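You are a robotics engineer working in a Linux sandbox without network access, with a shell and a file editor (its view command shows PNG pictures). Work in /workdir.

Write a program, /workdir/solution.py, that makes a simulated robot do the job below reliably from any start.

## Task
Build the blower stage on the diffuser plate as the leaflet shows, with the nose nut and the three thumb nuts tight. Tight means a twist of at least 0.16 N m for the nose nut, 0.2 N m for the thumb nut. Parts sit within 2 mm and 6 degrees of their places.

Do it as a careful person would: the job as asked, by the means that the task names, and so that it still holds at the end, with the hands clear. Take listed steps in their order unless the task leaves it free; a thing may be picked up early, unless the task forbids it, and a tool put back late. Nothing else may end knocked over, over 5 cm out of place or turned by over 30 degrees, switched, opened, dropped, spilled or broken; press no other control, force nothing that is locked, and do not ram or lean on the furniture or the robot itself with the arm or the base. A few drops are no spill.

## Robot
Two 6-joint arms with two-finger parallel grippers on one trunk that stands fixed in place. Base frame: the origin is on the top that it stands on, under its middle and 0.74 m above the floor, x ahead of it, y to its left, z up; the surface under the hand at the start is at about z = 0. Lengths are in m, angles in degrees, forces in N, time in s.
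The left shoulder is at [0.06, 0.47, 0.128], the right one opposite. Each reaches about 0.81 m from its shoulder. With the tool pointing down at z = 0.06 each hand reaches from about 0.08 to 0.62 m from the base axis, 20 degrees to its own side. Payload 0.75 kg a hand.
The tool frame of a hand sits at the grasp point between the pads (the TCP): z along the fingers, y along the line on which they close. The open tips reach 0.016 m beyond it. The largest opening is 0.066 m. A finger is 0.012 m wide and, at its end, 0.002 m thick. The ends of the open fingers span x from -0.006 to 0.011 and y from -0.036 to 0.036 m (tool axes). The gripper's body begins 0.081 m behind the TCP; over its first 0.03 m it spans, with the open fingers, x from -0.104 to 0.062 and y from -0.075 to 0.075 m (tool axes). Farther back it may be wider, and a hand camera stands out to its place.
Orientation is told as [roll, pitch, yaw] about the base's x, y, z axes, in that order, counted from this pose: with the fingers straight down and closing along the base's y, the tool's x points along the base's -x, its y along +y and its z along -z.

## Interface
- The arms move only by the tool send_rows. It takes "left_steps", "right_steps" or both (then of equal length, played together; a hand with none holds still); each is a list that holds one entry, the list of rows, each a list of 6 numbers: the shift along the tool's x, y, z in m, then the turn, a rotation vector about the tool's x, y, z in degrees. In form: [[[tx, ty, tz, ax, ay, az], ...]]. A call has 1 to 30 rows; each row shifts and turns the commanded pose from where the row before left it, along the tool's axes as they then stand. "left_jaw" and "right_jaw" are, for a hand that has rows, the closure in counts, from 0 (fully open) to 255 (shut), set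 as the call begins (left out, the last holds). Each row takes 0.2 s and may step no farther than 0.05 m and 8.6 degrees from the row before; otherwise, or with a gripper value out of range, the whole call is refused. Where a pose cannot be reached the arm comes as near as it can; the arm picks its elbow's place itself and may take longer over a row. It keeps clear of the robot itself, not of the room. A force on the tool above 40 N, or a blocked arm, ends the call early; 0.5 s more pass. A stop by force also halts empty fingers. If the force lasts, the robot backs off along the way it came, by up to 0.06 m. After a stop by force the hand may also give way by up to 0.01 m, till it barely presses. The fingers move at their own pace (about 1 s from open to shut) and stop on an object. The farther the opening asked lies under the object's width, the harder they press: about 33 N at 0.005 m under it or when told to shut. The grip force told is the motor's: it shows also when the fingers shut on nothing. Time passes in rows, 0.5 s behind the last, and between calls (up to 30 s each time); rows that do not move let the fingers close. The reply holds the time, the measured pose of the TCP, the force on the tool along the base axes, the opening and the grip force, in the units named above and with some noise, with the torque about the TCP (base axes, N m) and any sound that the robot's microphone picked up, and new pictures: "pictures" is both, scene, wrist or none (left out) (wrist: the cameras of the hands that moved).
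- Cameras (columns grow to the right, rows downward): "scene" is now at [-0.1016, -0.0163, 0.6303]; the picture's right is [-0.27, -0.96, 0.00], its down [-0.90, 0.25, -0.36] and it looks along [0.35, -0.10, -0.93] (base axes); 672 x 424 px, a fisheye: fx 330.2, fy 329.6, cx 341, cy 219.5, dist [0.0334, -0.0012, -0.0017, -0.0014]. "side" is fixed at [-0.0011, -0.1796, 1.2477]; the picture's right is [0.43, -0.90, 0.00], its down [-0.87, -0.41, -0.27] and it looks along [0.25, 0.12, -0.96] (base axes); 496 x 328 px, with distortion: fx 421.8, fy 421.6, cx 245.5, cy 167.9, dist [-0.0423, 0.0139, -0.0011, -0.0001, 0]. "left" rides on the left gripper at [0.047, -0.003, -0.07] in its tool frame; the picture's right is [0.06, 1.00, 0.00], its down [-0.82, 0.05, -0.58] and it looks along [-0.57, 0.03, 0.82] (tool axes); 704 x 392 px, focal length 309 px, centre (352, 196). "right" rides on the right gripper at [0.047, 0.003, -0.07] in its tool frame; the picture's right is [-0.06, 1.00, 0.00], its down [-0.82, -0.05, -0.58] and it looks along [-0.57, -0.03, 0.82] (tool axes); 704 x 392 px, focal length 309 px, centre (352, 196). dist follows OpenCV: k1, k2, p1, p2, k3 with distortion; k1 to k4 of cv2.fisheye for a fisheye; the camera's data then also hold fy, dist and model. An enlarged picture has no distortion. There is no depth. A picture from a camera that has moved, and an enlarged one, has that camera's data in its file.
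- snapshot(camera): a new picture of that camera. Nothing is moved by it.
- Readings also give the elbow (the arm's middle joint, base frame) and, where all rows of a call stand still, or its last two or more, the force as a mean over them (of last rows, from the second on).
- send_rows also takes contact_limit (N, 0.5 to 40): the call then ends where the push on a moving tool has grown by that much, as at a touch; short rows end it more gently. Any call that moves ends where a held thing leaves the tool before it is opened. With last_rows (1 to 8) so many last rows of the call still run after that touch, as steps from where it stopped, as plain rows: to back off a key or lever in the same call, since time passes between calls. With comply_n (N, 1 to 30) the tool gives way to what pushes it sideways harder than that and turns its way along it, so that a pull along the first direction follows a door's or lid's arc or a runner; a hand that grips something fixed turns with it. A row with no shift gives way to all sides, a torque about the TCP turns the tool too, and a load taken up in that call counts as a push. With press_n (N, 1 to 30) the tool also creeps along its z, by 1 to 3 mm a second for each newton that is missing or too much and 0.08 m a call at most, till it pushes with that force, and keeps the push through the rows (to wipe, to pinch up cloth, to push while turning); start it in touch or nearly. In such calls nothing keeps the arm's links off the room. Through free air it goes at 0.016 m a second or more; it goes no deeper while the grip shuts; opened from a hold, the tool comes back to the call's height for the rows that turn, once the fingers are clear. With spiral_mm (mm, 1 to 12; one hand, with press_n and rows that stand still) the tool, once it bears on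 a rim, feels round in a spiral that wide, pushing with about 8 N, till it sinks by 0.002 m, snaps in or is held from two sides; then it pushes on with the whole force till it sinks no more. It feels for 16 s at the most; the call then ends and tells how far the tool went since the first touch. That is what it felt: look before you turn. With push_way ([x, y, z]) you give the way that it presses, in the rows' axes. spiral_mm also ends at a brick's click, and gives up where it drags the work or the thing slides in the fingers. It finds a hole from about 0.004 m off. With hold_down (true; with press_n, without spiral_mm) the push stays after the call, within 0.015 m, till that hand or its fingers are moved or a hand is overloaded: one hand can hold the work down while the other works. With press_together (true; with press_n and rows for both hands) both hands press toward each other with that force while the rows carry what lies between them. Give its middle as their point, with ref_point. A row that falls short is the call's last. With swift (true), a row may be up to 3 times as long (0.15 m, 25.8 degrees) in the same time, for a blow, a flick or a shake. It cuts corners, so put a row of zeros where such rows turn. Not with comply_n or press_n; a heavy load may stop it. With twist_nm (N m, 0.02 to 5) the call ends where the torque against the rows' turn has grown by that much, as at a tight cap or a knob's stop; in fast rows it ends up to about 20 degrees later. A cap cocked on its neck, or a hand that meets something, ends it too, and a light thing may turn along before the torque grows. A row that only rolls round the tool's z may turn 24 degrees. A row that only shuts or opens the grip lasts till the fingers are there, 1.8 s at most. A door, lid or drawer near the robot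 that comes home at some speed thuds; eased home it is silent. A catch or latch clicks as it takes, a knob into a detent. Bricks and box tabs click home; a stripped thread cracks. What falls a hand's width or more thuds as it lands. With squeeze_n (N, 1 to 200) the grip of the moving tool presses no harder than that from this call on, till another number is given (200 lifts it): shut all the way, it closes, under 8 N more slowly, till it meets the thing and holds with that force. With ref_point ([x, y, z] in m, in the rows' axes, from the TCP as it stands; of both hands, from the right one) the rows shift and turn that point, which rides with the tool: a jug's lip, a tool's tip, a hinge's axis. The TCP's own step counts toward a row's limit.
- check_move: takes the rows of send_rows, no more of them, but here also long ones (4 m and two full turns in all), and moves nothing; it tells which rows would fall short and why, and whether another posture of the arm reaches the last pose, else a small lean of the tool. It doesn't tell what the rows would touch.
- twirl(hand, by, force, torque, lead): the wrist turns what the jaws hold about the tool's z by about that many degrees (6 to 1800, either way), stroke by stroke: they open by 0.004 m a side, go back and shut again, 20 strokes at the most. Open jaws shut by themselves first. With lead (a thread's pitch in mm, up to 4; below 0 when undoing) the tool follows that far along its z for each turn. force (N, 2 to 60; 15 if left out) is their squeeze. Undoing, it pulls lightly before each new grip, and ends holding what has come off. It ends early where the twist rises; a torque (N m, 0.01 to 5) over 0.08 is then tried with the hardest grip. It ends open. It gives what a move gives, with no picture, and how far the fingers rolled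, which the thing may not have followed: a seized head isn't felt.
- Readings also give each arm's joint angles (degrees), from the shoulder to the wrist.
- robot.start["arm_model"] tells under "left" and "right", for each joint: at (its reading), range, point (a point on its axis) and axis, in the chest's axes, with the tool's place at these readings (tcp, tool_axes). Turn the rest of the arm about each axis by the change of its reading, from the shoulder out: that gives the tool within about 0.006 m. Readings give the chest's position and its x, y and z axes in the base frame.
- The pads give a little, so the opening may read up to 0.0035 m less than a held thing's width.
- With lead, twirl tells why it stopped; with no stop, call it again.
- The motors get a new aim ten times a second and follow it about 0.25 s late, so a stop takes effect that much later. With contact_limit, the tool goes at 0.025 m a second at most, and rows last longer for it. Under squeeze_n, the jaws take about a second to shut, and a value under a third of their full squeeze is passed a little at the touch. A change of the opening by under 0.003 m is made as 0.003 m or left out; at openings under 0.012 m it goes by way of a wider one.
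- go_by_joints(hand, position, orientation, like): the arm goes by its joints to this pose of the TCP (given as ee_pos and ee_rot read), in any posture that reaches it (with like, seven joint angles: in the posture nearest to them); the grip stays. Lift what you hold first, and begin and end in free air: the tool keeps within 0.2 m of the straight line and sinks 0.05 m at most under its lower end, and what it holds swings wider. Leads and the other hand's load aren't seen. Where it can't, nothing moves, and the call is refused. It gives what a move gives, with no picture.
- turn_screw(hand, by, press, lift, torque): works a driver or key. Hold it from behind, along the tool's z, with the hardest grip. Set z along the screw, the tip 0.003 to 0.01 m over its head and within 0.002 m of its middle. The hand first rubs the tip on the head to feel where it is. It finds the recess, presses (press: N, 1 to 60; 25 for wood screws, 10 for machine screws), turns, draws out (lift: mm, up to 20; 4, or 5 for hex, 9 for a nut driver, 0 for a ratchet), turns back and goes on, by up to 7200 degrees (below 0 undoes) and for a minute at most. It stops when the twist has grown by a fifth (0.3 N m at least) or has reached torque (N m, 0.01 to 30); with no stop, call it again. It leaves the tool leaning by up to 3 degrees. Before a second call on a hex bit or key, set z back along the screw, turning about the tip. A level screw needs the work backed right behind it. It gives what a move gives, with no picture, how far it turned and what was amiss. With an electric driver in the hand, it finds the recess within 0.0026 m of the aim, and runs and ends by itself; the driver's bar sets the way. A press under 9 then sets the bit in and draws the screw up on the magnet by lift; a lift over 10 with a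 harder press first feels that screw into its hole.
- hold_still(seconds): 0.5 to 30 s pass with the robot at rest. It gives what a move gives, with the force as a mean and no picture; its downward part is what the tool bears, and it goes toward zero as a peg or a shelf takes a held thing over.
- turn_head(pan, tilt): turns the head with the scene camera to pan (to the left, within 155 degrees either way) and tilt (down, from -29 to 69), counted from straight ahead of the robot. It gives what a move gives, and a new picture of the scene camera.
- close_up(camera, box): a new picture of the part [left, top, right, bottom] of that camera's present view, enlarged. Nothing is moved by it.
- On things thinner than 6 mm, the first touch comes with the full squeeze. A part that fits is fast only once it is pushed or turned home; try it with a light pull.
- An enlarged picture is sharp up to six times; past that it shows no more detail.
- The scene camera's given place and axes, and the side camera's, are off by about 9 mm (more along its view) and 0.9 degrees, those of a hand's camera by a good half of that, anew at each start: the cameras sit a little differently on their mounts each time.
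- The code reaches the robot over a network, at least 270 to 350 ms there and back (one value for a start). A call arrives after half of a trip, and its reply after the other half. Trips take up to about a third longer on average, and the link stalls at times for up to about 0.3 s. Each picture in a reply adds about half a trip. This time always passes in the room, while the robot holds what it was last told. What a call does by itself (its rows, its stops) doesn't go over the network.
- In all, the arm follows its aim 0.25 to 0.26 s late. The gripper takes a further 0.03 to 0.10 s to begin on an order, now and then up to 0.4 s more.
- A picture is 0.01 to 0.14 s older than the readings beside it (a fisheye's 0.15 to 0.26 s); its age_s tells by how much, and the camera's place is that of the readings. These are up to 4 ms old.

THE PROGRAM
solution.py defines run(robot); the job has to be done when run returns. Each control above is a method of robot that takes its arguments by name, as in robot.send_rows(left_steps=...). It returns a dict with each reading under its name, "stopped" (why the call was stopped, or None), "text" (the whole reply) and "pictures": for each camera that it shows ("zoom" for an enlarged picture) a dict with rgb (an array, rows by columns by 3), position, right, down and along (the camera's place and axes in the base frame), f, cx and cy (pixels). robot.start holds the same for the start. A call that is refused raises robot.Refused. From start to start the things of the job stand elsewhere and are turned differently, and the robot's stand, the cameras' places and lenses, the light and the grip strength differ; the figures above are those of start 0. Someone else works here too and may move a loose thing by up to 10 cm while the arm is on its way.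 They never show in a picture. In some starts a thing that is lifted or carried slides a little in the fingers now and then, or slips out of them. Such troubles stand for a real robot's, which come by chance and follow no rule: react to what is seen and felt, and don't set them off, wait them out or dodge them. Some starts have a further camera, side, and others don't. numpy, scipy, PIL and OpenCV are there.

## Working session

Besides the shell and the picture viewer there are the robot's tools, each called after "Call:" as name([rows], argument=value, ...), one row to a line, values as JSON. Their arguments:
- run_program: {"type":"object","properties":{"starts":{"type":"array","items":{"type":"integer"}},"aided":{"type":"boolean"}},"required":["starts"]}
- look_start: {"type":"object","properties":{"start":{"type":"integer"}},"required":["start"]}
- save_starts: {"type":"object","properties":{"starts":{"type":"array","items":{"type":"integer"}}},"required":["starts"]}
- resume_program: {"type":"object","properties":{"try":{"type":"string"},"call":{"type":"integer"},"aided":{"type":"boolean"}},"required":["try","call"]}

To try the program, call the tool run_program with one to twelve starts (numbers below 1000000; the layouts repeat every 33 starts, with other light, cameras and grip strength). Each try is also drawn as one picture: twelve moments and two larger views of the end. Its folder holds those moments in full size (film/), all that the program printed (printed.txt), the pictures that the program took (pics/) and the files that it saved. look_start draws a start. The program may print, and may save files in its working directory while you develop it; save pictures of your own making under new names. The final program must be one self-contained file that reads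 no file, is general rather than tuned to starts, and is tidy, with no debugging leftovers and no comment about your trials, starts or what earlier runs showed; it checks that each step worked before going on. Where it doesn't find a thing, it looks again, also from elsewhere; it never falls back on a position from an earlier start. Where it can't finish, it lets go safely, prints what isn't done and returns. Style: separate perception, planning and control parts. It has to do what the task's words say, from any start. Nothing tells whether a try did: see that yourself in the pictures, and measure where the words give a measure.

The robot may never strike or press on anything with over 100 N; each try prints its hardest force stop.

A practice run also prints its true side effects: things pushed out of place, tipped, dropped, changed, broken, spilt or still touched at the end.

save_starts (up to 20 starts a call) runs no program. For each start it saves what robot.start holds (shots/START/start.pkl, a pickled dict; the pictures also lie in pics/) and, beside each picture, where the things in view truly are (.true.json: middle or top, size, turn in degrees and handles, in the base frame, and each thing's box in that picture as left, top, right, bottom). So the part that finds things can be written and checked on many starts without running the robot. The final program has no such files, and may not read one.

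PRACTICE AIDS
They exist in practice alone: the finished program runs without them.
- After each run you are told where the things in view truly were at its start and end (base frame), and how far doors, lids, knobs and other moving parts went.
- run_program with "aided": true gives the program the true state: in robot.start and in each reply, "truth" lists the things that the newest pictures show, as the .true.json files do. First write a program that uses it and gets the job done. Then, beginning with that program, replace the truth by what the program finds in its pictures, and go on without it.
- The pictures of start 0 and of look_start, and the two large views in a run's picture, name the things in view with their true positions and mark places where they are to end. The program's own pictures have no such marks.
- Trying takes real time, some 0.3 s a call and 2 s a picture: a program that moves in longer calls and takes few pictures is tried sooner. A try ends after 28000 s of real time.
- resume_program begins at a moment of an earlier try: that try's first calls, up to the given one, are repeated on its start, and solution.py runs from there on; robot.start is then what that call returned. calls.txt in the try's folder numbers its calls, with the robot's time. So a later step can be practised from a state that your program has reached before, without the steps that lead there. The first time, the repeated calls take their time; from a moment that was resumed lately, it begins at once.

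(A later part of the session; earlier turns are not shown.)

```bash
cd /workdir && cat src/j_job.py | head -520
```

```text
# ======================================================================================
# Control: the job.
# ======================================================================================

def is_tight(kind, twists):
    """Whether a nut has borne clearly more than its twist: by much at one reading, or by less at several."""
    return sum(max(0, twist - kind.thread[1] - 0.03) for twist in twists) > 0.11


class Eyes:
    """Takes the pictures, and keeps the map and the arms' models up to date with them."""

    def __init__(self, robot, arms):
        self.robot, self.arms, self.bench = robot, arms, None

    def find_bench(self):
        """Finds the plate, the mat and the leaflet with the head's camera."""
        for attempt, (pan, tilt) in enumerate([(0, 62), (12, 68), (-12, 55), (0, 48), (25, 60), (-25, 66)] * 2):
            picture = self.robot.turn_head(pan=pan, tilt=tilt)["pictures"]["scene"]
            view = View(picture, told_camera(picture))
            plate = search_plate(view, [0.3, 0], 0.25, 18 * DEG)
            middle = np.clip(view.project(raised(plate, PLATE_TOP)[:3, 3]), 80, view.size - 81).astype(int)
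            box = np.r_[middle - 80, middle + 80].tolist()
            picture = self.robot.close_up(camera="scene", box=box)["pictures"]["zoom"]
            close = View(picture, inverse(plate) @ told_camera(picture))
            if fit_camera(close, 16) is None:
                continue
            base = close.camera @ inverse(told_camera(picture))
            view.camera = base @ view.camera
            mat, leaflet = find_mat(view), find_leaflet(view, 0.04 if attempt < 6 else 0.15)
            if mat is not None and leaflet is not None:
                level = inverse(pose(rot_z(-yaw_of(base)), inverse(base)[:3, 3] * [1, 1, 0]))
                self.bench = Bench(level, mat, leaflet)
                return self.bench
        raise Trouble("the plate, the mat or the leaflet was not found")

    def hand_in(self, arm, view, load=None):
        """What the hand and its load cover."""
        tool = arm.model.tool(view.joints)
        return fingers(tool, arm.opening) + (Part(load[0], tool @ load[1]).bodies() if load else [])

    def sight_plate(self, arm, view, load=None):
        """Improves the arm's model by a picture that shows the plate. Tells whether it did."""
        known = len(arm.model.sightings)
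        blockers = self.hand_in(arm, view, load) + [body for part in self.bench.seated for body in part.bodies()]
        if known < 3:
            view.camera = inverse(search_plate(view, [0, 0], 0.05, 10 * DEG)) @ view.camera
        covariance = fit_camera(view, 16 if known < 4 else 11, blockers)
        if covariance is not None:
            arm.model.learn(view.joints, view.camera, covariance)
        view.camera = arm.model.camera(view.joints)
        return covariance is not None

    def close_up(self, arm, corners, margin):
        """An enlarged picture of the part of the hand camera's view that holds these pixels."""
        size = np.array(HAND_CAMERA["rgb"].shape[1::-1])
        low, high = corners.min(0) - margin, corners.max(0) + margin
        half = np.clip(((high - low) / size).max(), 0.2, 1) * size / 2
        middle = np.clip((low + high) / 2, half, size - half)
        return arm.view(np.r_[middle - half, middle + half])

    def close_up_of(self, arm, kind, frame):
        view = View(HAND_CAMERA, arm.model.camera(arm.joints))
        return self.close_up(arm, view.project(transform(frame, kind.shape.hull)), 22)

    def scan(self, arm, view):
        """Enters what a picture shows in the map. Gives a mask of the pixels that are accounted for."""
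        hand = self.hand_in(arm, view)
        doubts, clear = self.bench.update(view, hand)
        for patch in sorted(doubts, key=lambda patch: -patch.detail)[:10]:
            if not self.bench.explains(view, patch):
                self.bench.update(self.close_up(arm, patch.box.reshape(2, 2), 16), hand)
        return clear | self.bench.mask_of_parts(view)

    def confirm(self, arm, view, part):
        """Checks that a part still lies where the map has it, and sharpens its pose."""
        self.scan(arm, view)
        if part not in self.bench.loose:
            raise Trouble(f"the {part.kind.name} is no longer where it was", part.middle)
        shape, round_part = part.kind.shape, holds(part.kind, part.frame)[1] > 3
        hidden = view.covered(self.hand_in(arm, view), 3)
        fit = max((refit_resting(view, shape, part.frame, hidden, span, 0 if round_part else 8 * DEG)
                   for span in (5 * MM, 13 * MM)), key=lambda fit: fit.share)
        if holds(part.kind, part.frame)[1] == 1:
            other = refit_resting(view, shape, swivelled(shape, part.frame, math.pi), hidden, 9 * MM, 8 * DEG)
            if other.share > max(0.4, fit.share + 0.1):
                part.frame = other.frame
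                raise Trouble(f"the {part.kind.name} points the other way")
        if fit.share < 0.3:
            self.bench.loose.remove(part)
            raise Trouble(f"the {part.kind.name} was not made out from close by", part.middle)
        part.frame = pose(part.frame[:3, :3], fit.frame[:3, 3]) if round_part else fit.frame

    def measure_held(self, arm, kind, held):
        """Where the part sits in the hand."""
        view = self.close_up_of(arm, kind, arm.tool @ held)
        tool = arm.model.tool(view.joints)
        fit = fit_held(view, kind, tool, arm.opening, tool @ held)
        if fit.share < 0.25:
            raise Trouble(f"the {kind.name} was not made out in the fingers")
        return inverse(tool) @ fit.frame

    def look_at_seat(self, arm, view, part):
        """How clearly a part shows in its place, as a share of its edges."""
        fit = refit_resting(view, part.kind.showing, part.frame, view.covered(self.hand_in(arm, view), 3), 2 * MM)
        return fit.share * (np.linalg.norm(fit.frame[:3, 3] - part.frame[:3, 3]) < 2 * MM)


class Job:
    """Builds the stage, one move after another."""

    OFFSETS = np.array([(0, 0, 0), (0, 0, 0), (-1, 0, 0), (0.5, 1, 0), (0.5, -1, 0), (0, 0, 0)]) * MM

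    def __init__(self, robot):
        self.arms = {side: Arm(robot, side) for side in ("left", "right")}
        self.eyes = Eyes(robot, self.arms)
        self.bench = self.busy = self.load = self.hint = self.slack = None
        self.shunned, self.searches, self.turns = [], 0, 0

    @property
    def models(self):
        return {side: arm.model for side, arm in self.arms.items()}

    def path(self, arm, goal):
        cloud = self.load and transform(self.load[1], self.load[0].shape.hull)
        path = find_path(Relief(self.bench), arm.model, arm.joints, goal, round(arm.opening, 3), cloud)
        if path is None:
            raise Trouble(f"no free way was found for the {arm.side} arm")
        return path

    def travel(self, arm, goal, **options):
        arm.follow(self.path(arm, goal), 0.03 if self.load else 0.04, **options)

    def look_from(self, arm, goal):
        self.travel(arm, goal, pictures="wrist")
        return arm.last_view()

    def call(self, side):
        """Parks the arm that is out, unless it is the one that is called for."""
        if self.busy not in (None, side):
            self.travel(self.arms[self.busy], self.arms[self.busy].parking, rest=0)
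        self.busy = side
        return self.arms.get(side)

    # ---- Finding out where things are

    def get_bearings(self):
        for arm in self.arms.values():
            if not any(arm.anchor(arm.parking) for _ in range(3)):
                raise Trouble(f"the {arm.side} arm could not be drawn back")
        self.bench = self.eyes.find_bench()
        for side, arm in self.arms.items():
            arm.model = ArmModel(side, self.bench.base @ arm.shoulder)
            postures = plate_postures(Relief(self.bench), self.call(side).model, 12)
            for joints in sorted(postures[:7], key=lambda q: (q is not postures[0], q[5])) + postures[7:]:
                if len(arm.model.sightings) < 7:
                    self.eyes.sight_plate(arm, self.look_from(arm, joints))
            if len(arm.model.sightings) < 4:
                raise Trouble(f"the {side} hand's camera did not make out the plate")
        left, right = (model.base[:3, 3] * [1, 1, 0] for model in self.models.values())
        middle = pose(rot_z(math.atan2(right[0] - left[0], left[1] - right[1])), (left + right) / 2)
        self.bench.base = middle @ pose(None, -self.arms["left"].shoulder[:3, 3] * [1, 0, 0])

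    def search(self, kinds, looks):
        """Looks over the mat till there is a part for each free seat of these kinds."""
        survey, hint, self.hint = None, self.hint, None
        for _ in range(looks):
            if not any(self.bench.lacks(kind) for kind in kinds):
                return
            if survey is None:
                survey = Survey(self.bench, self.models, hint, 7 * self.searches)
                self.searches += 1
            side, joints = survey.next_look(self.busy)
            arm = self.call(side)
            if arm.opening < FULL_OPENING - 3 * MM:
                arm.jaws(FULL_OPENING)
            if find_path(survey.relief, arm.model, arm.joints, joints, FULL_OPENING):
                view = self.look_from(arm, joints)
                survey.note(view, arm.tool, self.eyes.scan(arm, view))

    # ---- Moving parts

    def pick(self, arm, move):
        part, kind = move.part, move.part.kind

        def stance():
            fit = fit_hand(Relief(self.bench, part), grasp(kind, part.frame, move.spin, move.lean), move.width,
                           () if move.seats else nudges_for(kind, move.width))
            if fit is None:
                raise Trouble(f"there is no room for the fingers at the {kind.name}")
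            return fit[:2]

        planned = grasp(kind, part.frame, move.spin, move.lean)
        tool, opening = stance()
        depth = max(body[:, 2].max() for body in part.bodies()) - transform(tool, TIPS)[2]
        approach = withdrawn(arm.model, arm.reach(tool), depth + 25 * MM)
        arm.jaws(opening)
        if self.bench.room_from_robot(tool, opening) < 40 * MM:
            if not arm.can_follow(self.path(arm, approach) + [arm.reach(raised(tool, -2 * MM))]):
                self.shunned.append((arm.side, planned, np.inf))
                return
        self.eyes.confirm(arm, self.look_from(arm, approach), part)
        self.shunned.append((arm.side, planned, 3.0))
        tool, narrower = stance()
        arm.affirm()
        if narrower < opening:
            arm.jaws(narrower)
        for _ in range(3):
            arm.slide(raised(tool, 4 * MM), rest=0)
            arm.line_up(np.eye(4), tool, 1 * MM)
            miss = arm.sink(np.eye(4), tool[2, 3], 1.2 * MM, 4) - tool[2, 3]
            if miss > 3 * MM:
                raise Trouble(f"a finger landed on something at the {kind.name}")
            if miss > -2.5 * MM:
                break
        arm.jaws(0)
        if not -5 * MM < arm.opening - move.width < 2.5 * MM:
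            raise Trouble(f"the fingers missed the {kind.name}", part.middle)
        held = inverse(arm.tool) @ part.frame
        held[1, 3] -= transform(held, UP * kind.tips)[1] - 0.3 * MM
        self.bench.loose.remove(part)
        self.load = kind, held
        self.shunned.pop()
        arm.follow([above(arm.model, arm.joints, 25 * MM)], 0.015, rest=0)

    def let_go(self, arm, width, **options):
        """Opens the fingers a little, with the arm at rest, and draws them back."""
        self.load = None
        fit = fit_hand(Relief(self.bench), arm.tool, width)
        arm.jaws(fit[1] if fit else width + 8 * MM)
        arm.follow([withdrawn(arm.model, arm.joints, 45 * MM)], 0.015, **options)

    def set_down(self, arm, goal, tool):
        """Sets the part in the hand down on the mat, with the hand in the attitude of a given pose."""
        kind, held = self.load
        middle = UP * kind.shape.height / 2
        tool = shifted(tool, transform(goal, middle) - transform(tool @ held, middle))
        tool = raised(tool, -transform(tool @ held, kind.shape.hull)[:, 2].min())
        self.travel(arm, backed(arm.model, arm.reach(tool), 15 * MM), rest=0)
        arm.affirm()
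        arm.sink(np.eye(4), tool[2, 3] - 2 * MM, 1 * MM, 3)
        part = Part(kind, kind.at_rest(arm.tool @ held))
        self.let_go(arm, arm.opening + 2 * MM, rest=0)
        self.bench.enter(part)

    def hover(self, arm, seat):
        """The posture that holds the part in line with its seat, above the first rim that it has to pass."""
        kind, held = self.load
        return backed(arm.model, arm.reach(raised(seat, kind.entries[0] - seat[2, 3]) @ inverse(held)), 19 * MM)

    def back_off(self, arm):
        kind, held = self.load
        arm.follow([backed(arm.model, arm.joints, kind.entries[0] + 17 * MM - (arm.tool @ held)[2, 3])], rest=1)

    def pass_rim(self, arm, seat, top, offset):
        """Feeds the part in the hand past a rim at some height, feeling round if it lands on it. Tells if it is in."""
        kind, held = self.load
        depth = min(top - seat[2, 3] - kind.travel, 5.5 * MM)
        aim = shifted(seat, offset + UP * (top - seat[2, 3] - MM))
        arm.affirm()
        arm.sink(held, top + 6 * MM, 1.5 * MM, 3)
        arm.line_up(held, shifted(aim, -OUTWARD_CREEP * heading(bearing(arm.model, aim[:3, 3]))), 0.45 * MM)
        landed = arm.sink(held, top - 5.5 * MM, 1.5 * MM, 3) > top - 0.7 * depth
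        if landed:
            arm.spiral(held, aim)
            arm.sink(held, top - 6.5 * MM, 1.5 * MM, 4)
        if kind is not VANE and (landed or depth < 5 * MM):
            self.load = kind, self.eyes.measure_held(arm, kind, held)
        frame = arm.tool @ self.load[1]
        highest = frame[2, 3] + 0.6 * kind.shape.radius * math.sin(tilt_of(inverse(seat) @ frame))
        return highest < top - 0.55 * depth and np.linalg.norm(frame[:2, 3] - seat[:2, 3]) < 2.8 * MM

    def enter(self, arm, seat):
        """Brings the part in the hand onto whatever it has to slide over or into."""
        kind, relief = self.load[0], Relief(self.bench)
        for offset in self.OFFSETS:
            self.load = kind, self.eyes.measure_held(arm, *self.load)
            if not relief.admits(raised(seat @ inverse(self.load[1]), 4 * MM), round(arm.opening, 3), Relief.TIGHT):
                raise Trouble(f"the {kind.name} has shifted too far in the fingers")
            if abs(self.hover(arm, seat) - arm.joints).max() > 2 * DEG:
                arm.follow([self.hover(arm, seat)], rest=0)
            if all(self.pass_rim(arm, seat, top, offset) for top in kind.entries):
                return
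            self.back_off(arm)
        raise Trouble(f"the {kind.name} did not go in")

    def lower(self, arm, seat):
        """Lowers a part that has entered onto its seat, by short stages. Where it binds, the hand eases off."""
        kind, held = self.load
        for _ in range(14):
            left = (arm.tool @ held)[2, 3] - seat[2, 3]
            if left < 9 * MM:
                break
            goal = raised(seat, max(left - 13 * MM, 4 * MM))
            arm.slide(goal @ inverse(held), 4.5 * MM, rest=0)
            if (arm.tool @ held)[2, 3] > goal[2, 3] + 8 * MM:
                arm.slide(raised(seat, left + 3 * MM) @ inverse(held), 4.5 * MM, rest=0)
                arm.line_up(held, raised(seat, (arm.tool @ held)[2, 3] - seat[2, 3]), 0.45 * MM)
                arm.sink(held, goal[2, 3], 1.5 * MM, 5)
        if arm.sink(held, seat[2, 3] - 3 * MM, 1 * MM, 4) > seat[2, 3] + 3 * MM:
            raise Trouble(f"the {kind.name} stuck on its way down")

    def insert(self, arm, seat):
        (kind, held), part = self.load, Part(self.load[0], seat)
        if kind.thread:
            attitude = stance_at(arm.model, kind, seat[:3, 3])[:3, :3]
            seat = pose(attitude @ rot_z(yaw_of(held)) @ np.diag([1, -1, -1]), seat[:3, 3])
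        self.eyes.sight_plate(arm, self.look_from(arm, self.hover(arm, seat)), self.load)
        if kind.thread:
            self.start_thread(arm, seat, part)
            self.screw(arm)
        else:
            self.enter(arm, seat)
            self.lower(arm, seat)
            self.bench.seated.append(part)
            self.leave(arm, part)

    def leave(self, arm, part):
        """Lets go of a part and checks that it stays in its seat. One that doesn't is looked for there first."""
        self.let_go(arm, part.kind.width, pictures="wrist")
        enough = 0.48 if part.kind in (VANE, SEAL) else 0.25
        if self.eyes.look_at_seat(arm, arm.last_view(), part) < enough and not self.inspect(arm, part, enough):
            self.bench.seated.remove(part)
            self.bench.tumbled.add(part.kind)
            if not part.kind.thread:
                self.bench.enter(Part(part.kind, raised(part.frame, 2 * MM)))
            raise Trouble(f"the {part.kind.name} is not in its seat", part.middle)

    def inspect(self, arm, part, enough):
        """Looks at a part's place from other sides. Tells whether the part shows well enough from one of them."""
        relief = Relief(self.bench)
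        for turn, lean in ((0, 0), (70, 0), (-70, 0), (0, -25), (130, 0)):
            joints = looking_at(arm.model, part.middle, 0.19, turn * DEG, lean * DEG, -0.2)
            if joints is not None and in_free_air(relief, arm.model, joints, 0.025):
                self.travel(arm, joints)
                if self.eyes.look_at_seat(arm, self.eyes.close_up_of(arm, part.kind, part.frame), part) >= enough:
                    return True
        return False

    # ---- Nuts

    def start_thread(self, arm, seat, nut):
        """Presses the nut in the hand onto its thread and gives it the first stroke, till it has caught."""
        kind, start = nut.kind, seat[2, 3] + nut.kind.travel
        for _ in range(4):
            self.enter(arm, seat)
            if arm.sink(self.load[1], start - 4 * MM, 0, 5) < start + 5 * MM:
                load, self.load = self.load, None
                self.slack, self.turns = nut, THREAD_TURNS - STROKE / math.pi
                self.bench.seated.append(nut)
                arm.roll(0, STROKE)
                if arm.holds_fast():
                    return
                self.bench.seated.remove(nut)
                self.load, self.slack = load, None
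                arm.roll(0, -STROKE)
            self.back_off(arm)
        raise Trouble(f"the {kind.name} did not catch its thread")

    def on_thread(self):
        """The nut that is not tight yet, where it stands now."""
        return Part(self.slack.kind, raised(self.slack.frame, self.turns * self.slack.kind.thread[0]))

    def regrip(self, arm, kind, place):
        """Opens the fingers, winds the hand back, and brings it round a nut with its axis on the nut's."""
        stance, held = stance_at(arm.model, kind, place), coaxial(kind)

        def astray():
            return (arm.tool @ held)[2, 3] < place[2] - 2.5 * MM or arm.tool[:3, 2] @ stance[:3, 2] < math.cos(2.5 * DEG)

        arm.roll(kind.width + 9 * MM, -STROKE)
        for _ in range(3):
            if astray():
                arm.follow([above(arm.model, arm.joints, 10 * MM), backed(arm.model, arm.reach(stance), 8 * MM)], rest=0)
                arm.affirm()
            arm.sink(held, place[2], 1.2 * MM, 3)
            frame = arm.tool @ held
            arm.line_up(held, pose(frame[:3, :3], [*place[:2], frame[2, 3]]), 0.6 * MM)
            if not astray() and (arm.tool @ held)[2, 3] < place[2] + 3 * MM:
                return

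    def feel_round(self, arm, kind, place, twists):
        """Turns a nut by short steps and notes the twist after each, till it is tight or the fingers creep off it."""
        while arm.joints[5] < STROKE - 16 * DEG and not is_tight(kind, twists):
            bearing_on = sum(twist > 0.09 for twist in twists[-6:]) > 0
            arm.roll(0, arm.joints[5] + (6 if bearing_on else 16) * DEG)
            twists.append(arm.twist)
            if not -0.5 * MM < transform(inverse(arm.tool), place)[0] < 6 * MM:
                return

    def screw(self, arm):
        """Runs the nut that has caught down its thread by whole strokes, and feels its way through the last turn."""
        nut, kind, twists = self.slack, self.slack.kind, []
        for _ in range(12):
            place = self.on_thread().frame[:3, 3]
            self.regrip(arm, kind, place)
            if self.turns > STROKE / math.pi + 0.5:
                self.turns -= STROKE / math.pi
                arm.roll(0, STROKE)
            else:
                self.feel_round(arm, kind, place, twists)
                self.turns = max(0, self.turns - (arm.joints[5] + STROKE) / (2 * math.pi))
            if abs(arm.opening - kind.width) > 4 * MM:
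                raise Trouble(f"the fingers came off the {kind.name}")
            if is_tight(kind, twists):
                self.slack = None
                return self.leave(arm, nut)
        raise Trouble(f"the {kind.name} did not get tight")

    def screw_on(self, arm):
        """Goes back to the nut that is not tight yet, if it is still on its thread."""
        nut = self.on_thread()
        if not self.inspect(arm, nut, 0.25):
            self.bench.seated.remove(self.slack)
            self.bench.tumbled.add(nut.kind)
            self.slack = None
            raise Trouble(f"the {nut.kind.name} has come off its thread", nut.middle)
        stance = arm.reach(stance_at(arm.model, nut.kind, nut.frame[:3, 3]))
        arm.jaws(nut.kind.width + 12 * MM)
        self.travel(arm, backed(arm.model, stance, 8 * MM), rest=0)
        arm.affirm()
        self.screw(arm)

    # ---- The course of the work

    def carry_out(self, move):
        arm = self.call(move.side)
        self.pick(arm, move)
        if self.load is None:
            return
        self.shunned.append((arm.side, move.put, 4.0))
        if move.seats:
            self.insert(arm, move.goal)
        else:
            if not move.part.upright:
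                self.load = self.load[0], self.eyes.measure_held(arm, *self.load)
            self.set_down(arm, move.goal, move.put)
        self.shunned.pop()

    def recover(self, trouble):
        """Gets the hand clear after a trouble, with nothing in it."""
        arm = self.arms[self.busy]
        self.hint = self.hint if trouble.place is None else trouble.place
        if self.load:
            arm.jaws(0)
        if self.load and arm.opening < 2.5 * MM:
            self.bench.tumbled.add(self.load[0])
            self.load, self.hint = None, arm.tool[:3, 3]
        if self.load:
            arm.follow([above(arm.model, arm.joints, 25 * MM)], 0.015, rest=0)
            goal, tool = Planner(self.bench, self.models, self.shunned).unloading(arm.side, *self.load)
            self.shunned.append((arm.side, tool, 20.0))
            self.set_down(arm, goal, tool)
            self.shunned.pop()
        elif Relief(self.bench).gap(transform(arm.tool, finger_cloud(round(arm.opening, 3))), Relief.WIDE) < 20 * MM:
            self.let_go(arm, max(arm.opening, self.slack.kind.width if self.slack else 0) + 2 * MM, rest=0)

    def next_move(self, kind):
        """Plans a move, after a look round if a part has gone astray. The search is widened before it is given up."""
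        if self.hint is not None:
            self.search([kind], 12)
        for looks in (0, 40, 40):
            self.search([kind], looks)
            if move := Planner(self.bench, self.models, self.shunned).plan(kind):
                return move
            self.bench.tumbled.add(kind)
            self.bench.loose = [part for part in self.bench.loose if part.kind is not kind]
        return None

    def fit_all(self, kind):
        """Fills the seats of a kind, and gets over the troubles on the way."""
        trouble, patience = None, 8 + 2 * len(kind.seats)
        for _ in range(10 + 12 * len(kind.seats)):
            try:
                if trouble:
                    self.recover(trouble)
                    trouble = None
                if self.slack:
                    self.screw_on(self.arms[self.busy])
                if not self.bench.free_seats(kind):
                    return
                if not (move := self.next_move(kind)):
                    break
                self.carry_out(move)
            except Trouble as error:
                trouble, patience = error, patience - 1
                if patience < 0:
                    raise
        raise Trouble(f"no {kind.name} was found that can be brought to its seat")

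    def build(self):
        self.get_bearings()
        self.search(KINDS, 40)
        for kind in KINDS:
            self.fit_all(kind)

    def clear_away(self):
        """Sets down whatever is held, and parks the arm that is out."""
        trouble = Trouble("the work is over")
        for _ in range(4):
            try:
                if self.busy:
                    self.recover(trouble)
                self.call(None)
                return
            except Trouble as error:
                trouble = error
        print(f"The {self.busy} arm was not parked: {trouble}.")

    def left_to_do(self):
        counts = [(len(self.bench.free_seats(kind) if self.bench else kind.seats), kind.name) for kind in KINDS]
        return ([f"fit {count} x {name}" for count, name in counts if count]
                + ([f"tighten the last {self.slack.kind.name}"] if self.slack else []))


def run(robot):
    job = Job(robot)
    try:
```

```bash
cd /workdir && sed -n 518,530p src/j_job.py; cat src/h_ctrl.py
```

```text
def run(robot):
    job = Job(robot)
    try:
        job.build()
    except Trouble as trouble:
        print(f"The work was stopped: {trouble}.")
    job.clear_away()
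    missing = job.left_to_do()
    print(f"Still to be done: {', '.join(missing)}." if missing else "The stage is built and its nuts are tight.")

# ======================================================================================
# Control: one arm, moved by its joints and corrected by its readings.
# ======================================================================================

ROW_SHIFT, ROW_TURN = 0.045, 8.0 * DEG
SHOULDER, WRIST = [1], [3, 4, 5]
SHOULDER_STIFFNESS = 300.0
OUTWARD_CREEP = 0.6 * MM


def trail(joints, ways):
    """How far the soft joints stand from their command after moving these ways (-1, 0 or 1)."""
    wrist = arm_frames(joints)[1]
    reach, forearm = math.hypot(wrist[0], wrist[1]), math.sin(joints[1] + joints[2])
    sag = np.array([0, 2.7 * reach, 0.48 * forearm, 0, 0, 0])
    friction = np.array([0.15, 0.15 + 2.0 * reach, 0.7, 0.22, 0.22, 0.22])
    return np.radians(sag - ways * friction)


class Arm:
    """Moves one arm. Poses that go in and out are true poses in the plate's frame."""

    def __init__(self, robot, side):
        self.robot, self.side = robot, side
        start = robot.start
        self.signs = np.array([-1, 1, 1, -1, 1, -1]) if side == "left" else np.ones(6)
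        self.shoulder = pose(None, np.add(start["chest position"], start["arm_model"][side]["point"][1]))
        self.model = ArmModel(side, self.shoulder)
        self.parking = backward(tool_down([0.19, 0.03 if side == "left" else -0.03, 0.12], 0))
        self.mounts = []
        self._note(start)
        self.aim = forward(self.joints)

    def _note(self, reply):
        angles = Rotation.from_euler("xyz", reply[self.side + "_ee_rot"], degrees=True)
        told = pose(angles.as_matrix() @ FINGERS_DOWN, reply[self.side + "_ee_pos"])
        joints = backward(inverse(self.shoulder) @ told)
        if joints is None:
            joints = np.radians(np.delete(reply[self.side + "_joint angles"], 2)) * self.signs
        self.joints, self.opening, self.reply = joints, reply[self.side + "_opening"], reply
        if self.side in reply.get("pictures", {}):
            seat = inverse(told) @ told_camera(reply["pictures"][self.side])
            self.mounts.append(step_between(self.model.rough_mount, seat))

    @property
    def tool(self):
        return self.model.tool(self.joints)

    def anchor(self, joints):
        """Sets the command to a known posture. Tells whether the robot took it."""
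        told = self.shoulder @ forward(joints)
        angles = Rotation.from_matrix(told[:3, :3] @ FINGERS_DOWN).as_euler("xyz", degrees=True)
        try:
            self._note(self.robot.go_by_joints(hand=self.side, position=told[:3, 3].tolist(),
                                               orientation=angles.tolist(),
                                               like=np.insert(np.degrees(joints * self.signs), 2, 0).tolist()))
        except self.robot.Refused:
            return False
        self.aim = forward(self.joints if self.reply["stopped"] else joints)
        return not self.reply["stopped"]

    def affirm(self):
        """Sets the command anew to what it is meant to be, since it drifts in long moves."""
        self.anchor(backward(self.aim))

    def _send(self, rows, **options):
        """Sends rows. A call that ends early leaves the command unknown, so it is then set anew."""
        try:
            self._note(self.robot.send_rows(**{self.side + "_steps": [rows]}, **options))
            reason = self.reply["stopped"] or ("it fell short" if "out of reach" in self.reply["text"] else None)
        except self.robot.Refused as refusal:
            reason = str(refusal)
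        if reason:
            self._note(self.robot.hold_still(seconds=0.5))
            self.aim = forward(self.joints)
            any(self.anchor(backed(self.model, self.resting(), rise)) for rise in (0, 0.004, 0.015))
            raise Trouble(f"the {self.side} arm was stopped: {reason}")

    def command(self, commands, rest=2, pictures=None, **options):
        """Sends joint commands, one a row, and rows that stand still after them."""
        rows = []
        for joints in commands:
            goal = forward(joints)
            while True:
                step = step_between(self.aim, goal)
                pieces = math.ceil(max(np.linalg.norm(step[:3]) / ROW_SHIFT,
                                       np.linalg.norm(step[3:]) / ROW_TURN, 1))
                row = np.r_[(step[:3] / pieces).round(4), (step[3:] / pieces / DEG).round(2)]
                self.aim = nudged(self.aim, np.r_[row[:3], row[3:] * DEG])
                rows.append(row.tolist())
                if pieces == 1:
                    break
        rows += [[0.0] * 6] * rest
        while rows:
            chunk, rows = rows[:30], rows[30:]
            self._send(chunk, **options, **({"pictures": pictures} if pictures and not rows else {}))

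    def follow(self, waypoints, pace=0.04, pause=True, **options):
        """Goes through joint waypoints, at so many metres a row, leading the joints by their trail."""
        commands, here = [], self.joints
        lead = here - backward(self.aim)
        for there in waypoints:
            commands += commands[-1:] if pause else []
            step = step_between(forward(here), forward(there))
            count = math.ceil(max(np.linalg.norm(step[:3]) / pace, abs(there - here).max() / (7 * DEG), 1))
            before = here
            for row in range(1, count + 1):
                joints = blend(here, there, row / count)
                moving = abs(joints - before) > 0.03 * DEG / count
                lead = np.where(moving, trail(joints, np.sign(joints - before)), lead)
                commands.append(joints - lead)
                before = joints
            here = there
        self.command(commands, **options)

    def can_follow(self, waypoints):
        """Whether the robot would let the arm go through these joint waypoints."""
        stops = [self.joints, *waypoints]
        poses = [self.aim] + [forward(blend(a, b, (k + 1) / (28 // len(waypoints))))
                              for a, b in zip(stops, stops[1:]) for k in range(28 // len(waypoints))]
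        rows = [(step_between(a, b) / [1, 1, 1, DEG, DEG, DEG]).tolist() for a, b in zip(poses, poses[1:])]
        return "fall short" not in self.robot.check_move(**{self.side + "_steps": [rows]})["text"]

    def reach(self, tool):
        joints = self.model.joints(tool)
        if joints is None:
            raise Trouble(f"a pose is out of the {self.side} arm's reach")
        return joints

    def lever(self):
        """How far the tool stands out from the shoulder."""
        return np.linalg.norm(forward(self.joints)[:2, 3])

    def resting(self):
        """The command at which no joint is driven against its friction."""
        return self.joints - trail(self.joints, np.zeros(6))

    def relax(self):
        self.command([self.resting()], rest=0)

    def solve(self, held, goal, free):
        """Changes the free joints so as to bring a held frame to the goal's place and heading."""
        def miss(joints):
            frame = self.model.tool(joints) @ held
            turn = rotvec(frame[:3, :3] @ goal[:3, :3].T)[2]
            return np.r_[frame[:3, 3] - goal[:3, 3], turn * 20 * MM][[2] if free == SHOULDER else slice(4)]

        joints = self.joints.copy()
        for _ in range(3):
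            errors = miss(joints)
            slopes = np.stack([(miss(joints + step) - errors) / 1e-5 for step in np.eye(6)[free] * 1e-5], 1)
            joints[free] -= np.linalg.lstsq(slopes, errors, rcond=None)[0]
        return joints

    def line_up(self, held, goal, tolerance):
        """Trims the wrist till the shoulder alone would bring a held frame to the goal."""
        limits = np.array([1, 1, 4]) * tolerance / HAND
        command, lead = self.resting(), np.full(3, 0.12 * DEG)
        for _ in range(12):
            before = self.joints[3:]
            errors = self.solve(held, goal, SHOULDER + WRIST)[3:] - before
            off = abs(errors) > limits
            if not off.any():
                return
            if abs(errors).max() > 8 * DEG:
                raise Trouble(f"the {self.side} arm is not where it was sent")
            command[3:] = before + off * (errors + np.sign(errors) * lead)
            self.command([command], rest=0)
            lead = np.where(off & (abs(self.joints[3:] - before) < 0.1 * DEG), lead + 0.08 * DEG, 0.12 * DEG)

    def sink(self, held, height, slack, force):
        """Lowers a held frame by the shoulder alone, to within some slack of a height or till it bears a force.

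        Gives the height reached.
        """
        command, overdrive = self.resting(), -np.inf
        limit = force * self.lever() / SHOULDER_STIFFNESS
        for attempt in range(12):
            frame = self.tool @ held
            if frame[2, 3] < height + slack or overdrive > limit:
                break
            edge = trail(self.joints, np.ones(6))[1]
            wanted = self.solve(held, raised(frame, height - frame[2, 3]), SHOULDER)[1] - edge
            first = command.copy()
            first[1] = max(command[1], self.joints[1] - edge)
            command[1] = wanted if attempt == 0 else first[1] + np.clip(wanted - first[1], 0.17 * DEG, 0.35 * DEG)
            count = max(1, math.ceil((command[1] - first[1]) / (0.65 * DEG)))
            self.command([first + (command - first) * (row + 1) / count for row in range(count)], rest=0)
            overdrive = command[1] - (self.joints[1] - edge)
        return (self.tool @ held)[2, 3]

    def spiral(self, held, goal):
        """Circles a held frame round the goal by the wrist, ever closer, while the shoulder keeps up its push."""
        command = backward(self.aim)
        level = raised(goal, (self.tool @ held)[2, 3] - goal[2, 3])
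        command[3:5] = self.solve(held, level, SHOULDER + WRIST)[3:5]
        radii = np.radians([0.5, *np.linspace(0.9, 0.3, 27), 0])
        self.command([command + np.r_[0, 0, 0, radius * heading(38 * DEG * row)] for row, radius in enumerate(radii)],
                     rest=0)

    def holds_fast(self):
        """Tells by a light pull whether what the fingers hold is fast."""
        self.relax()
        height, command = self.tool[2, 3], self.resting()
        command[1] = self.joints[1] - trail(self.joints, -np.ones(6))[1] - 8 * self.lever() / SHOULDER_STIFFNESS
        self.command([command], rest=1)
        rise = self.tool[2, 3] - height
        self.relax()
        return rise < 2.2 * MM

    def slide(self, goal, pace=0.015, **options):
        """Moves the tool along a straight line."""
        start = self.tool
        step = step_between(start, goal)
        count = max(1, math.ceil(np.linalg.norm(step[:3]) / 0.03))
        self.follow([self.reach(nudged(start, step * (k + 1) / count)) for k in range(count)], pace, False, **options)

    def _closure(self, opening):
        return {self.side + "_jaw": round(255 * (1 - np.clip(opening / FULL_OPENING, 0, 1)))}

    def jaws(self, opening, **options):
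        self.command([], rest=1, **self._closure(opening), **options)

    def roll(self, opening, angle, pace=22 * DEG, **options):
        """Sets the fingers, and then turns the last joint alone to an angle."""
        turn = angle - backward(self.aim)[5]
        count = max(1, math.ceil(abs(turn) / pace))
        row = round(turn / count / DEG, 2)
        self.aim = self.aim @ pose(rot_z(row * count * DEG))
        self._send([[0.0] * 6] + [[0.0] * 5 + [row]] * count, **self._closure(opening), **options)

    @property
    def twist(self):
        """The torque with which the hand is turning something clockwise."""
        return -np.dot(self.reply[self.side + "_ft_torque"], forward(self.joints)[:3, 2])

    def view(self, box):
        """An enlarged picture of a part of the hand camera's view."""
        return self._view(self.robot.close_up(camera=self.side, box=[int(b) for b in box])["pictures"]["zoom"])

    def last_view(self):
        """The picture that came with the last move."""
        return self._view(self.reply["pictures"][self.side])

    def _view(self, picture):
        seat = nudged(self.model.rough_mount, np.mean(self.mounts, 0))
        joints = backward(inverse(self.shoulder) @ told_camera(picture) @ inverse(seat))
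        view = View(picture, self.model.camera(self.joints if joints is None else joints))
        view.joints = self.joints if joints is None else joints
        return view
```

```bash
cd /workdir && cat src/a_base.py src/b_parts.py
```

```text
"""Builds the blower stage on the diffuser plate."""
import functools
import math

import cv2
import numpy as np
from scipy.ndimage import gaussian_filter1d
from scipy.optimize import least_squares
from scipy.spatial import ConvexHull
from scipy.spatial.transform import Rotation

MM = 1e-3
DEG = math.pi / 180
UP = np.array([0.0, 0.0, 1.0])


class Trouble(Exception):
    """A step did not work. The place, if there is one, is where a part was lost sight of."""

    def __init__(self, message, place=None):
        super().__init__(message)
        self.place = place


# ======================================================================================
# Geometry. Poses are 4 x 4 matrices; lengths are in m and angles in radians.
# ======================================================================================

def rot(vector):
    return cv2.Rodrigues(np.asarray(vector, float))[0]


def rotvec(matrix):
    return Rotation.from_matrix(matrix).as_rotvec()


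def rot_x(angle):
    c, s = math.cos(angle), math.sin(angle)
    return np.array([[1, 0, 0], [0, c, -s], [0, s, c]])


def rot_y(angle):
    c, s = math.cos(angle), math.sin(angle)
    return np.array([[c, 0, s], [0, 1, 0], [-s, 0, c]])


def rot_z(angle):
    c, s = math.cos(angle), math.sin(angle)
    return np.array([[c, -s, 0], [s, c, 0], [0, 0, 1]])


def pose(rotation=None, position=(0, 0, 0)):
    matrix = np.eye(4)
    if rotation is not None:
        matrix[:3, :3] = rotation
    matrix[:3, 3] = position
    return matrix


def inverse(frame):
    return pose(frame[:3, :3].T, -frame[:3, :3].T @ frame[:3, 3])


def transform(frame, points):
    return np.asarray(points, float) @ frame[:3, :3].T + frame[:3, 3]


def nudged(frame, step):
    """The frame after a shift step[:3] and a turn step[3:], both in its own axes."""
    return frame @ pose(rot(step[3:]), step[:3])


def step_between(first, second):
    """The step that nudges the first frame into the second."""
    change = inverse(first) @ second
    return np.r_[change[:3, 3], rotvec(change[:3, :3])]


def shifted(frame, shift):
    return pose(frame[:3, :3], frame[:3, 3] + shift)


def raised(frame, height):
    return shifted(frame, UP * height)


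def heading(angle):
    return np.array([math.cos(angle), math.sin(angle), 0.0])


def yaw_of(frame):
    return math.atan2(frame[1, 0], frame[0, 0])


def tilt_of(frame):
    return math.acos(np.clip(frame[2, 2], -1, 1))


def is_upright(frame):
    return tilt_of(frame) < 45 * DEG


def is_lying(frame):
    return 45 * DEG <= tilt_of(frame) < 135 * DEG


def wrap(angle, period=2 * math.pi):
    return (angle + period / 2) % period - period / 2


def unit(vectors):
    return vectors / np.maximum(np.linalg.norm(vectors, axis=-1, keepdims=True), 1e-12)


def circle(radius, height, count):
    angles = np.arange(count) * 2 * math.pi / count
    return np.c_[radius * np.cos(angles), radius * np.sin(angles), np.full(count, height)]


def drum(radius, height):
    """The corners of an upright cylinder."""
    return np.vstack([circle(radius, 0, 24), circle(radius, height, 24)])


def box(xs, ys, zs):
    """The corners of a box, which is given in mm."""
    return np.array([[x, y, z] for x in xs for y in ys for z in zs]) * MM


FINGERS_DOWN = np.diag([-1.0, 1.0, -1.0])


def tool_down(position, yaw, lean=0.0):
    """A tool pose with the fingers down, leant about their closing line."""
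    return pose(rot_z(yaw) @ FINGERS_DOWN @ rot_y(lean), position)


def border(corners, spacing, margin=1.2 * MM):
    """Points along a closed polygon, and the way that it runs at each."""
    return joined([line(a, b, spacing, margin) for a, b in zip(corners, np.roll(corners, -1, 0))])


def line(first, second, spacing, margin):
    length = np.linalg.norm(second - first)
    margin = min(margin, length / 3)
    steps = np.linspace(margin, length - margin, max(2, round(length / spacing)))
    return first + unit(second - first) * steps[:, None], np.tile(unit(second - first), (len(steps), 1))


def ring(radius, height, count):
    """Points along a level circle, anticlockwise, and the way that it runs at each."""
    points = circle(radius, height, count)
    return points, unit(np.cross(UP, points))


def joined(lines):
    return tuple(np.vstack(column) for column in zip(*lines))


def wedge(length, thin, thick, height=0.0):
    """The corners of a wedge, anticlockwise; its thick end points along x."""
    return np.array([[length / 2, -thick / 2, height], [length / 2, thick / 2, height],
                     [-length / 2, thin / 2, height], [-length / 2, -thin / 2, height]])


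# ======================================================================================
# The things. The plate's frame is the world: its origin is on the bench under the shaft,
# and its x points to a stud. A part's origin is the middle of its underside.
# ======================================================================================

class Turned:
    """A part that is round about its z. Its profile is given as (radius, height) in mm."""

    CELL = 0.1 * MM

    def __init__(self, profile, rims, tiers=()):
        self.profile = np.array(profile, float) * MM
        self.radius, self.height = self.profile.max(0)
        self.lines = [ring(r, z, int(np.clip(r / (0.3 * MM), 24, 96))) for r, z in self.profile[list(rims)]]
        self.hull = np.vstack([circle(r, z, 20) for r, z in self.profile])
        self.hull = self.hull[ConvexHull(self.hull).vertices]
        self.tiers = [drum(r * MM, z * MM) for r, z in tiers] or [self.hull]
        self.pieces = [self.hull]
        section = np.zeros((round(self.height / self.CELL) + 5, round(self.radius / self.CELL) + 3), np.uint8)
        cv2.fillPoly(section, [np.round((self.profile / self.CELL + [0, 2]) * 16).astype(np.int32)], 1, shift=4)
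        self.section = cv2.erode(section, np.ones((3, 3), np.uint8))

    def edges(self, eye):
        """The rims and the outline that are seen from a point: their points and their ways."""
        lines = list(self.lines)
        distance, bearing = math.hypot(eye[0], eye[1]), math.atan2(eye[1], eye[0])
        for (r0, z0), (r1, z1) in zip(self.profile, self.profile[1:]):
            if z1 - z0 > 1.9 * MM:
                cosine = (r0 + (r1 - r0) * (eye[2] - z0) / (z1 - z0)) / max(distance, MM)
                for side in (-1, 1) if abs(cosine) < 1 else ():
                    way = heading(bearing + side * math.acos(cosine))
                    lines.append(line(way * r0 + UP * z0, way * r1 + UP * z1, 1.5 * MM, 0.8 * MM))
        points, ways = joined(lines)
        rays = points[:, None] + unit(eye - points)[:, None] * np.geomspace(0.4 * MM, 80 * MM, 30)[:, None]
        rows = np.clip(rays[..., 2] / self.CELL + 2.5, 0, self.section.shape[0] - 1).astype(int)
        columns = np.clip(np.hypot(rays[..., 0], rays[..., 1]) / self.CELL + 0.5,
                          0, self.section.shape[1] - 1).astype(int)
        seen = ~self.section[rows, columns].any(1)
        return points[seen], ways[seen]


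def sleeve(bore, radius, height):
    return Turned([(bore, 1), (bore + 1, 0), (radius - 1, 0), (radius, 1), (radius, height - 1),
                   (radius - 1, height), (bore + 1, height), (bore, height - 1)], [0, 2, 3, 4, 5, 6, 7])


class Impeller(Turned):
    """A disc with a hub. Its blades count toward its outline only."""

    def __init__(self):
        super().__init__([(4.3, 0), (40, 0), (40, 4), (20, 8), (10, 22), (9, 32), (9, 45), (8, 46), (4.3, 46)],
                         [2, 6, 7, 8], [(41, 32), (9, 46)])
        self.pieces = [np.vstack([self.hull, circle(39 * MM, 14 * MM, 20), circle(22 * MM, 32 * MM, 20)])]


class Shroud(Turned):
    """A disc with a neck, and three lugs for the studs."""

    def __init__(self):
        super().__init__([(40, 0), (80, 0), (80, 5.9), (38, 5.9), (27, 18), (27, 45), (26, 46), (24.2, 46),
                          (24, 18)], [2, 5, 7], [(80, 6), (38, 18), (27, 46)])
        top = 5.9 * MM
        points, ways = self.lines[0]
        between = abs(wrap(np.arctan2(points[:, 1], points[:, 0]), 120 * DEG)) > 13 * DEG
        self.lines[0] = points[between], ways[between]
        points, ways = ring(12.1 * MM, top, 24)
        outer = points[:, 0] > 4 * MM
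        lug = joined([ring(3.2 * MM, top, 12), (points[outer], ways[outer])]
                     + [line(np.array([3.8, 11.5 * side, 5.9]) * MM, np.array([-14, 15.5 * side, 5.9]) * MM,
                             2.5 * MM, 2 * MM) for side in (-1, 1)])
        for stud in STUDS:
            seat = pose(rot_z(math.atan2(stud[1], stud[0])), stud)
            self.lines.append((transform(seat, lug[0]), lug[1] @ seat[:3, :3].T))
            self.tiers.append(transform(seat, np.vstack([drum(12.1 * MM, top), drum(15.5 * MM, top) - [16 * MM, 0, 0]])))
        self.pieces = self.tiers[:1] + self.tiers[2:]
        self.hull = np.vstack(self.tiers[3:] + [self.hull])
        self.hull = self.hull[ConvexHull(self.hull).vertices]
        self.radius = STUD_CIRCLE + 12.1 * MM


class Vane:
    """A wedge with chamfered top and bottom edges. Of one that is sunk in its pocket, only the upper part shows."""

    def __init__(self, sunk=False):
        self.radius, self.height = 20 * MM, 21 * MM
        inner, outer = np.array([36.3, 2.35, 10]) * MM, np.array([38, 4, 12]) * MM
        rings = [wedge(*outer, POCKET_DEPTH)] if sunk else [wedge(*inner), wedge(*outer, 1.25 * MM)]
        rings += [wedge(*outer, 19.75 * MM), wedge(*inner, 21 * MM)]
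        self.lines = joined([border(corners, 1.8 * MM) for corners in rings]
                            + [line(a, b, 1.8 * MM, 1.2 * MM) for a, b in zip(rings[-3], rings[-2])])
        self.hull = np.vstack(rings)
        self.tiers = self.pieces = [self.hull]
        self.faces = ConvexHull(self.hull).equations

    def edges(self, eye):
        points, ways = self.lines
        ahead = points + unit(eye - points) * 0.5 * MM
        seen = (ahead @ self.faces[:, :3].T + self.faces[:, 3]).max(1) > 0
        return points[seen], ways[seen]


class Kind:
    """A kind of part.

    Its width and the fingertips' height (in mm) tell where it is held. Its seats are where it belongs, its
    entries the heights at which it has to be in line on the way down, its attitudes the ways that it can rest.
    A nut's thread is its pitch and the twist at which it is tight; its travel is how far it screws down.
    Showing is what is seen of a part in its seat.
    """

    def __init__(self, name, shape, colour, width, tips, seats, entries, tipped=(), thread=None, showing=None):
        self.name, self.shape, self.colour, self.thread = name, shape, colour, thread
        self.width, self.tips = width * MM, tips * MM
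        self.seats, self.entries, self.showing = seats, entries, showing or shape
        self.travel = THREAD_TURNS * thread[0] if thread else 0.0
        self.attitudes = [pose(turn, -UP * (shape.hull @ turn[2]).min()) for turn in (np.eye(3), *tipped)]

    def at_rest(self, frame):
        """Where a part comes to rest if it is let go at a pose: it tips about its lowest point."""
        up = max((frame[:3, :3] @ attitude[2, :3] for attitude in self.attitudes), key=lambda way: way[2])
        if is_lying(frame) and isinstance(self.shape, Turned):
            up = unit(UP - frame[:3, 2] * frame[2, 2])
        corners = transform(frame, self.shape.hull)
        foot = corners[corners[:, 2].argmin()]
        axis = np.cross(up, UP)
        frame = pose(rot(unit(axis) * math.asin(np.linalg.norm(axis))), foot) @ pose(None, -foot) @ frame
        return raised(frame, -transform(frame, self.shape.hull)[:, 2].min())


PLATE_TOP = 50 * MM
PLATE_RADIUS = 106 * MM
BORE_RADIUS, BORE_FLOOR = 42.85 * MM, 32 * MM
FLANGE_TOP, SHAFT_TOP, STUD_TOP = 35.5 * MM, 102.4 * MM, 89.5 * MM
POCKET_CORNERS = wedge(38.8 * MM, 4.72 * MM, 12.89 * MM)
POCKET_DEPTH = 6 * MM
POCKETS = [pose(rot_z((55.05 + 40 * k) * DEG), 60.4 * MM * heading((40 * k - 2.3) * DEG) + UP * PLATE_TOP)
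           for k in range(9)]
STUD_CIRCLE = 94.05 * MM
STUDS = [STUD_CIRCLE * heading(120 * DEG * k) for k in range(3)]

COLLAR_TOP, HUB_TOP, SPACER_TOP, LUG_TOP = 45.7 * MM, 91.8 * MM, 66 * MM, 72 * MM
ON_ITS_SIDE, UPSIDE_DOWN = rot_y(90 * DEG), rot_y(180 * DEG)
THREAD_TURNS = 6


def on_shaft(height):
    return [pose(None, UP * height)]


def on_studs(height):
    return [pose(None, stud + UP * height) for stud in STUDS]


VANE = Kind("diffuser vane", Vane(), "brass", 38, 10, [raised(pocket, -POCKET_DEPTH) for pocket in POCKETS],
            [PLATE_TOP], [rot_x(90 * DEG) @ rot_z(6 * DEG)], showing=Vane(sunk=True))
COLLAR = Kind("shaft collar", sleeve(4.33, 11, 10), "grey", 22, 3, on_shaft(FLANGE_TOP), [SHAFT_TOP], [ON_ITS_SIDE])
SEAL = Kind("labyrinth seal", sleeve(12.33, 20.5, 12), "orange", 41, 4, on_shaft(BORE_FLOOR),
            [COLLAR_TOP, FLANGE_TOP], [ON_ITS_SIDE])
IMPELLER = Kind("impeller", Impeller(), "grey", 18, 36, on_shaft(COLLAR_TOP), [SHAFT_TOP])
NOSE_NUT = Kind("nose nut", Turned([(4.2, 1), (5.2, 0), (10, 0), (11.35, 1.1), (11.35, 12), (10.8, 13.2), (10, 16.5),
                                    (8.2, 20), (5.3, 23.5), (2.7, 25.5), (0, 26.3), (0, 13), (4.2, 13)], range(5)),
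                "red", 22, 3, on_shaft(HUB_TOP), [SHAFT_TOP], [ON_ITS_SIDE], (1.25 * MM, 0.16))
SPACER = Kind("spacer sleeve", sleeve(3.35, 8, 16), "grey", 16, 5, on_studs(PLATE_TOP), [STUD_TOP], [ON_ITS_SIDE])
SHROUD = Kind("inlet shroud", Shroud(), "blue", 54, 28, on_shaft(SPACER_TOP), [STUD_TOP])
THUMB_NUT = Kind("thumb nut", Turned([(3.3, 0), (8, 0), (8, 5), (13, 5), (13, 14), (12, 15), (4.35, 15), (3.3, 14)],
                                     [0, 1, 3, 4, 5, 6, 7]), "grey", 26, 5, on_studs(LUG_TOP), [STUD_TOP],
                 [ON_ITS_SIDE, UPSIDE_DOWN], (1.0 * MM, 0.2))
KINDS = [VANE, COLLAR, SEAL, IMPELLER, NOSE_NUT, SPACER, SHROUD, THUMB_NUT]

PLATE_BODIES = ([box((-105, 105), (-105, 105), (0, 18)), drum(BORE_RADIUS, BORE_FLOOR), drum(4 * MM, SHAFT_TOP)]
                + [drum(3 * MM, STUD_TOP) + stud for stud in STUDS]
                + [np.array([radius * heading(angle + side * 7.5 * DEG) + UP * height for side in (-1, 0, 1)
                             for radius in (BORE_RADIUS, PLATE_RADIUS) for height in (0, PLATE_TOP)])
                   for angle in np.arange(0, 360, 15) * DEG])
LEAFLET_WIDTH = 430 * MM
LEAFLET_SLABS = [box((0.575 * z - 3, 310 - 0.575 * z), (-222, 222), (z, z + 10)) for z in range(0, 270, 10)]

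# The robot's feet and its mast, as upright cylinders in its base frame: x, y, radius and height.
ROBOT_POSTS = np.array([(0.06, side, *size) for side in (-0.47, 0.47) for size in ((0.104, 0.01), (0.066, 0.15))]
                       + [(0.007, 0, 0.05, 0.01), (0.007, 0, 0.03, 0.06)]
                       + [(0.007 - 0.17 * z, 0, 0.022, z + 0.05) for z in np.arange(0.05, 0.6, 0.05)])

# The gripper, in the tool frame. A finger's y counts outward from its tip's inner face.
FULL_OPENING = 66 * MM
TIPS = np.array([3.8, 0, 15.5]) * MM
FINGER_BLADE = np.array([[x, y, z] for z, xs, ys in ((16, (-1.5, 9.8), (0, 2.2)), (-42, (-18, 21), (3.5, 22)))
                         for x in xs for y in ys]) * MM
FINGER_ROOT = np.array([[x, y, z] for x in (-20, 22) for y in (4, 58) for z in (-39, -60)]) * MM


def fingers(tool, opening):
    """The convex pieces of the two fingers."""
    return [transform(tool, (piece + [0, opening / 2, 0]) * [1, side, 1])
            for piece in (FINGER_BLADE, FINGER_ROOT) for side in (-1, 1)]


def block(xs, ys, zs, spacing=18):
    """Points on the faces of a box, which is given in mm."""
    axes = [np.linspace(*span, 2 + int((span[1] - span[0]) / spacing)) for span in (xs, ys, zs)]
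    grid = np.stack(np.meshgrid(*axes), -1).reshape(-1, 3)
    return grid[((grid == grid.min(0)) | (grid == grid.max(0))).any(1)] * MM


@functools.lru_cache(None)
def finger_cloud(opening):
    """Points on the fingers, close enough together that no stud passes between them."""
    tip, knee = FINGER_BLADE[:4], FINGER_BLADE[4:]
    finger = np.vstack([border((tip + (knee - tip) * share)[[0, 1, 3, 2]], 5 * MM, 0)[0]
                        for share in np.linspace(0, 1, 9) ** 1.5] + [block((-20, 22), (4, 46), (-50, -42), 9)])
    return np.vstack([(finger + [0, opening / 2, 0]) * [1, side, 1] for side in (-1, 1)])


HAND_CLOUD = np.vstack([block((-104, 62), (-75, 75), (-111, -81)), block((30, 70), (-24, 24), (-100, -62)),
                        block((-45, 45), (-45, 45), (-230, -125))])
HAND_CAMERA = {"rgb": np.zeros((392, 704, 3), np.float32), "f": 309, "cx": 352, "cy": 196}
```

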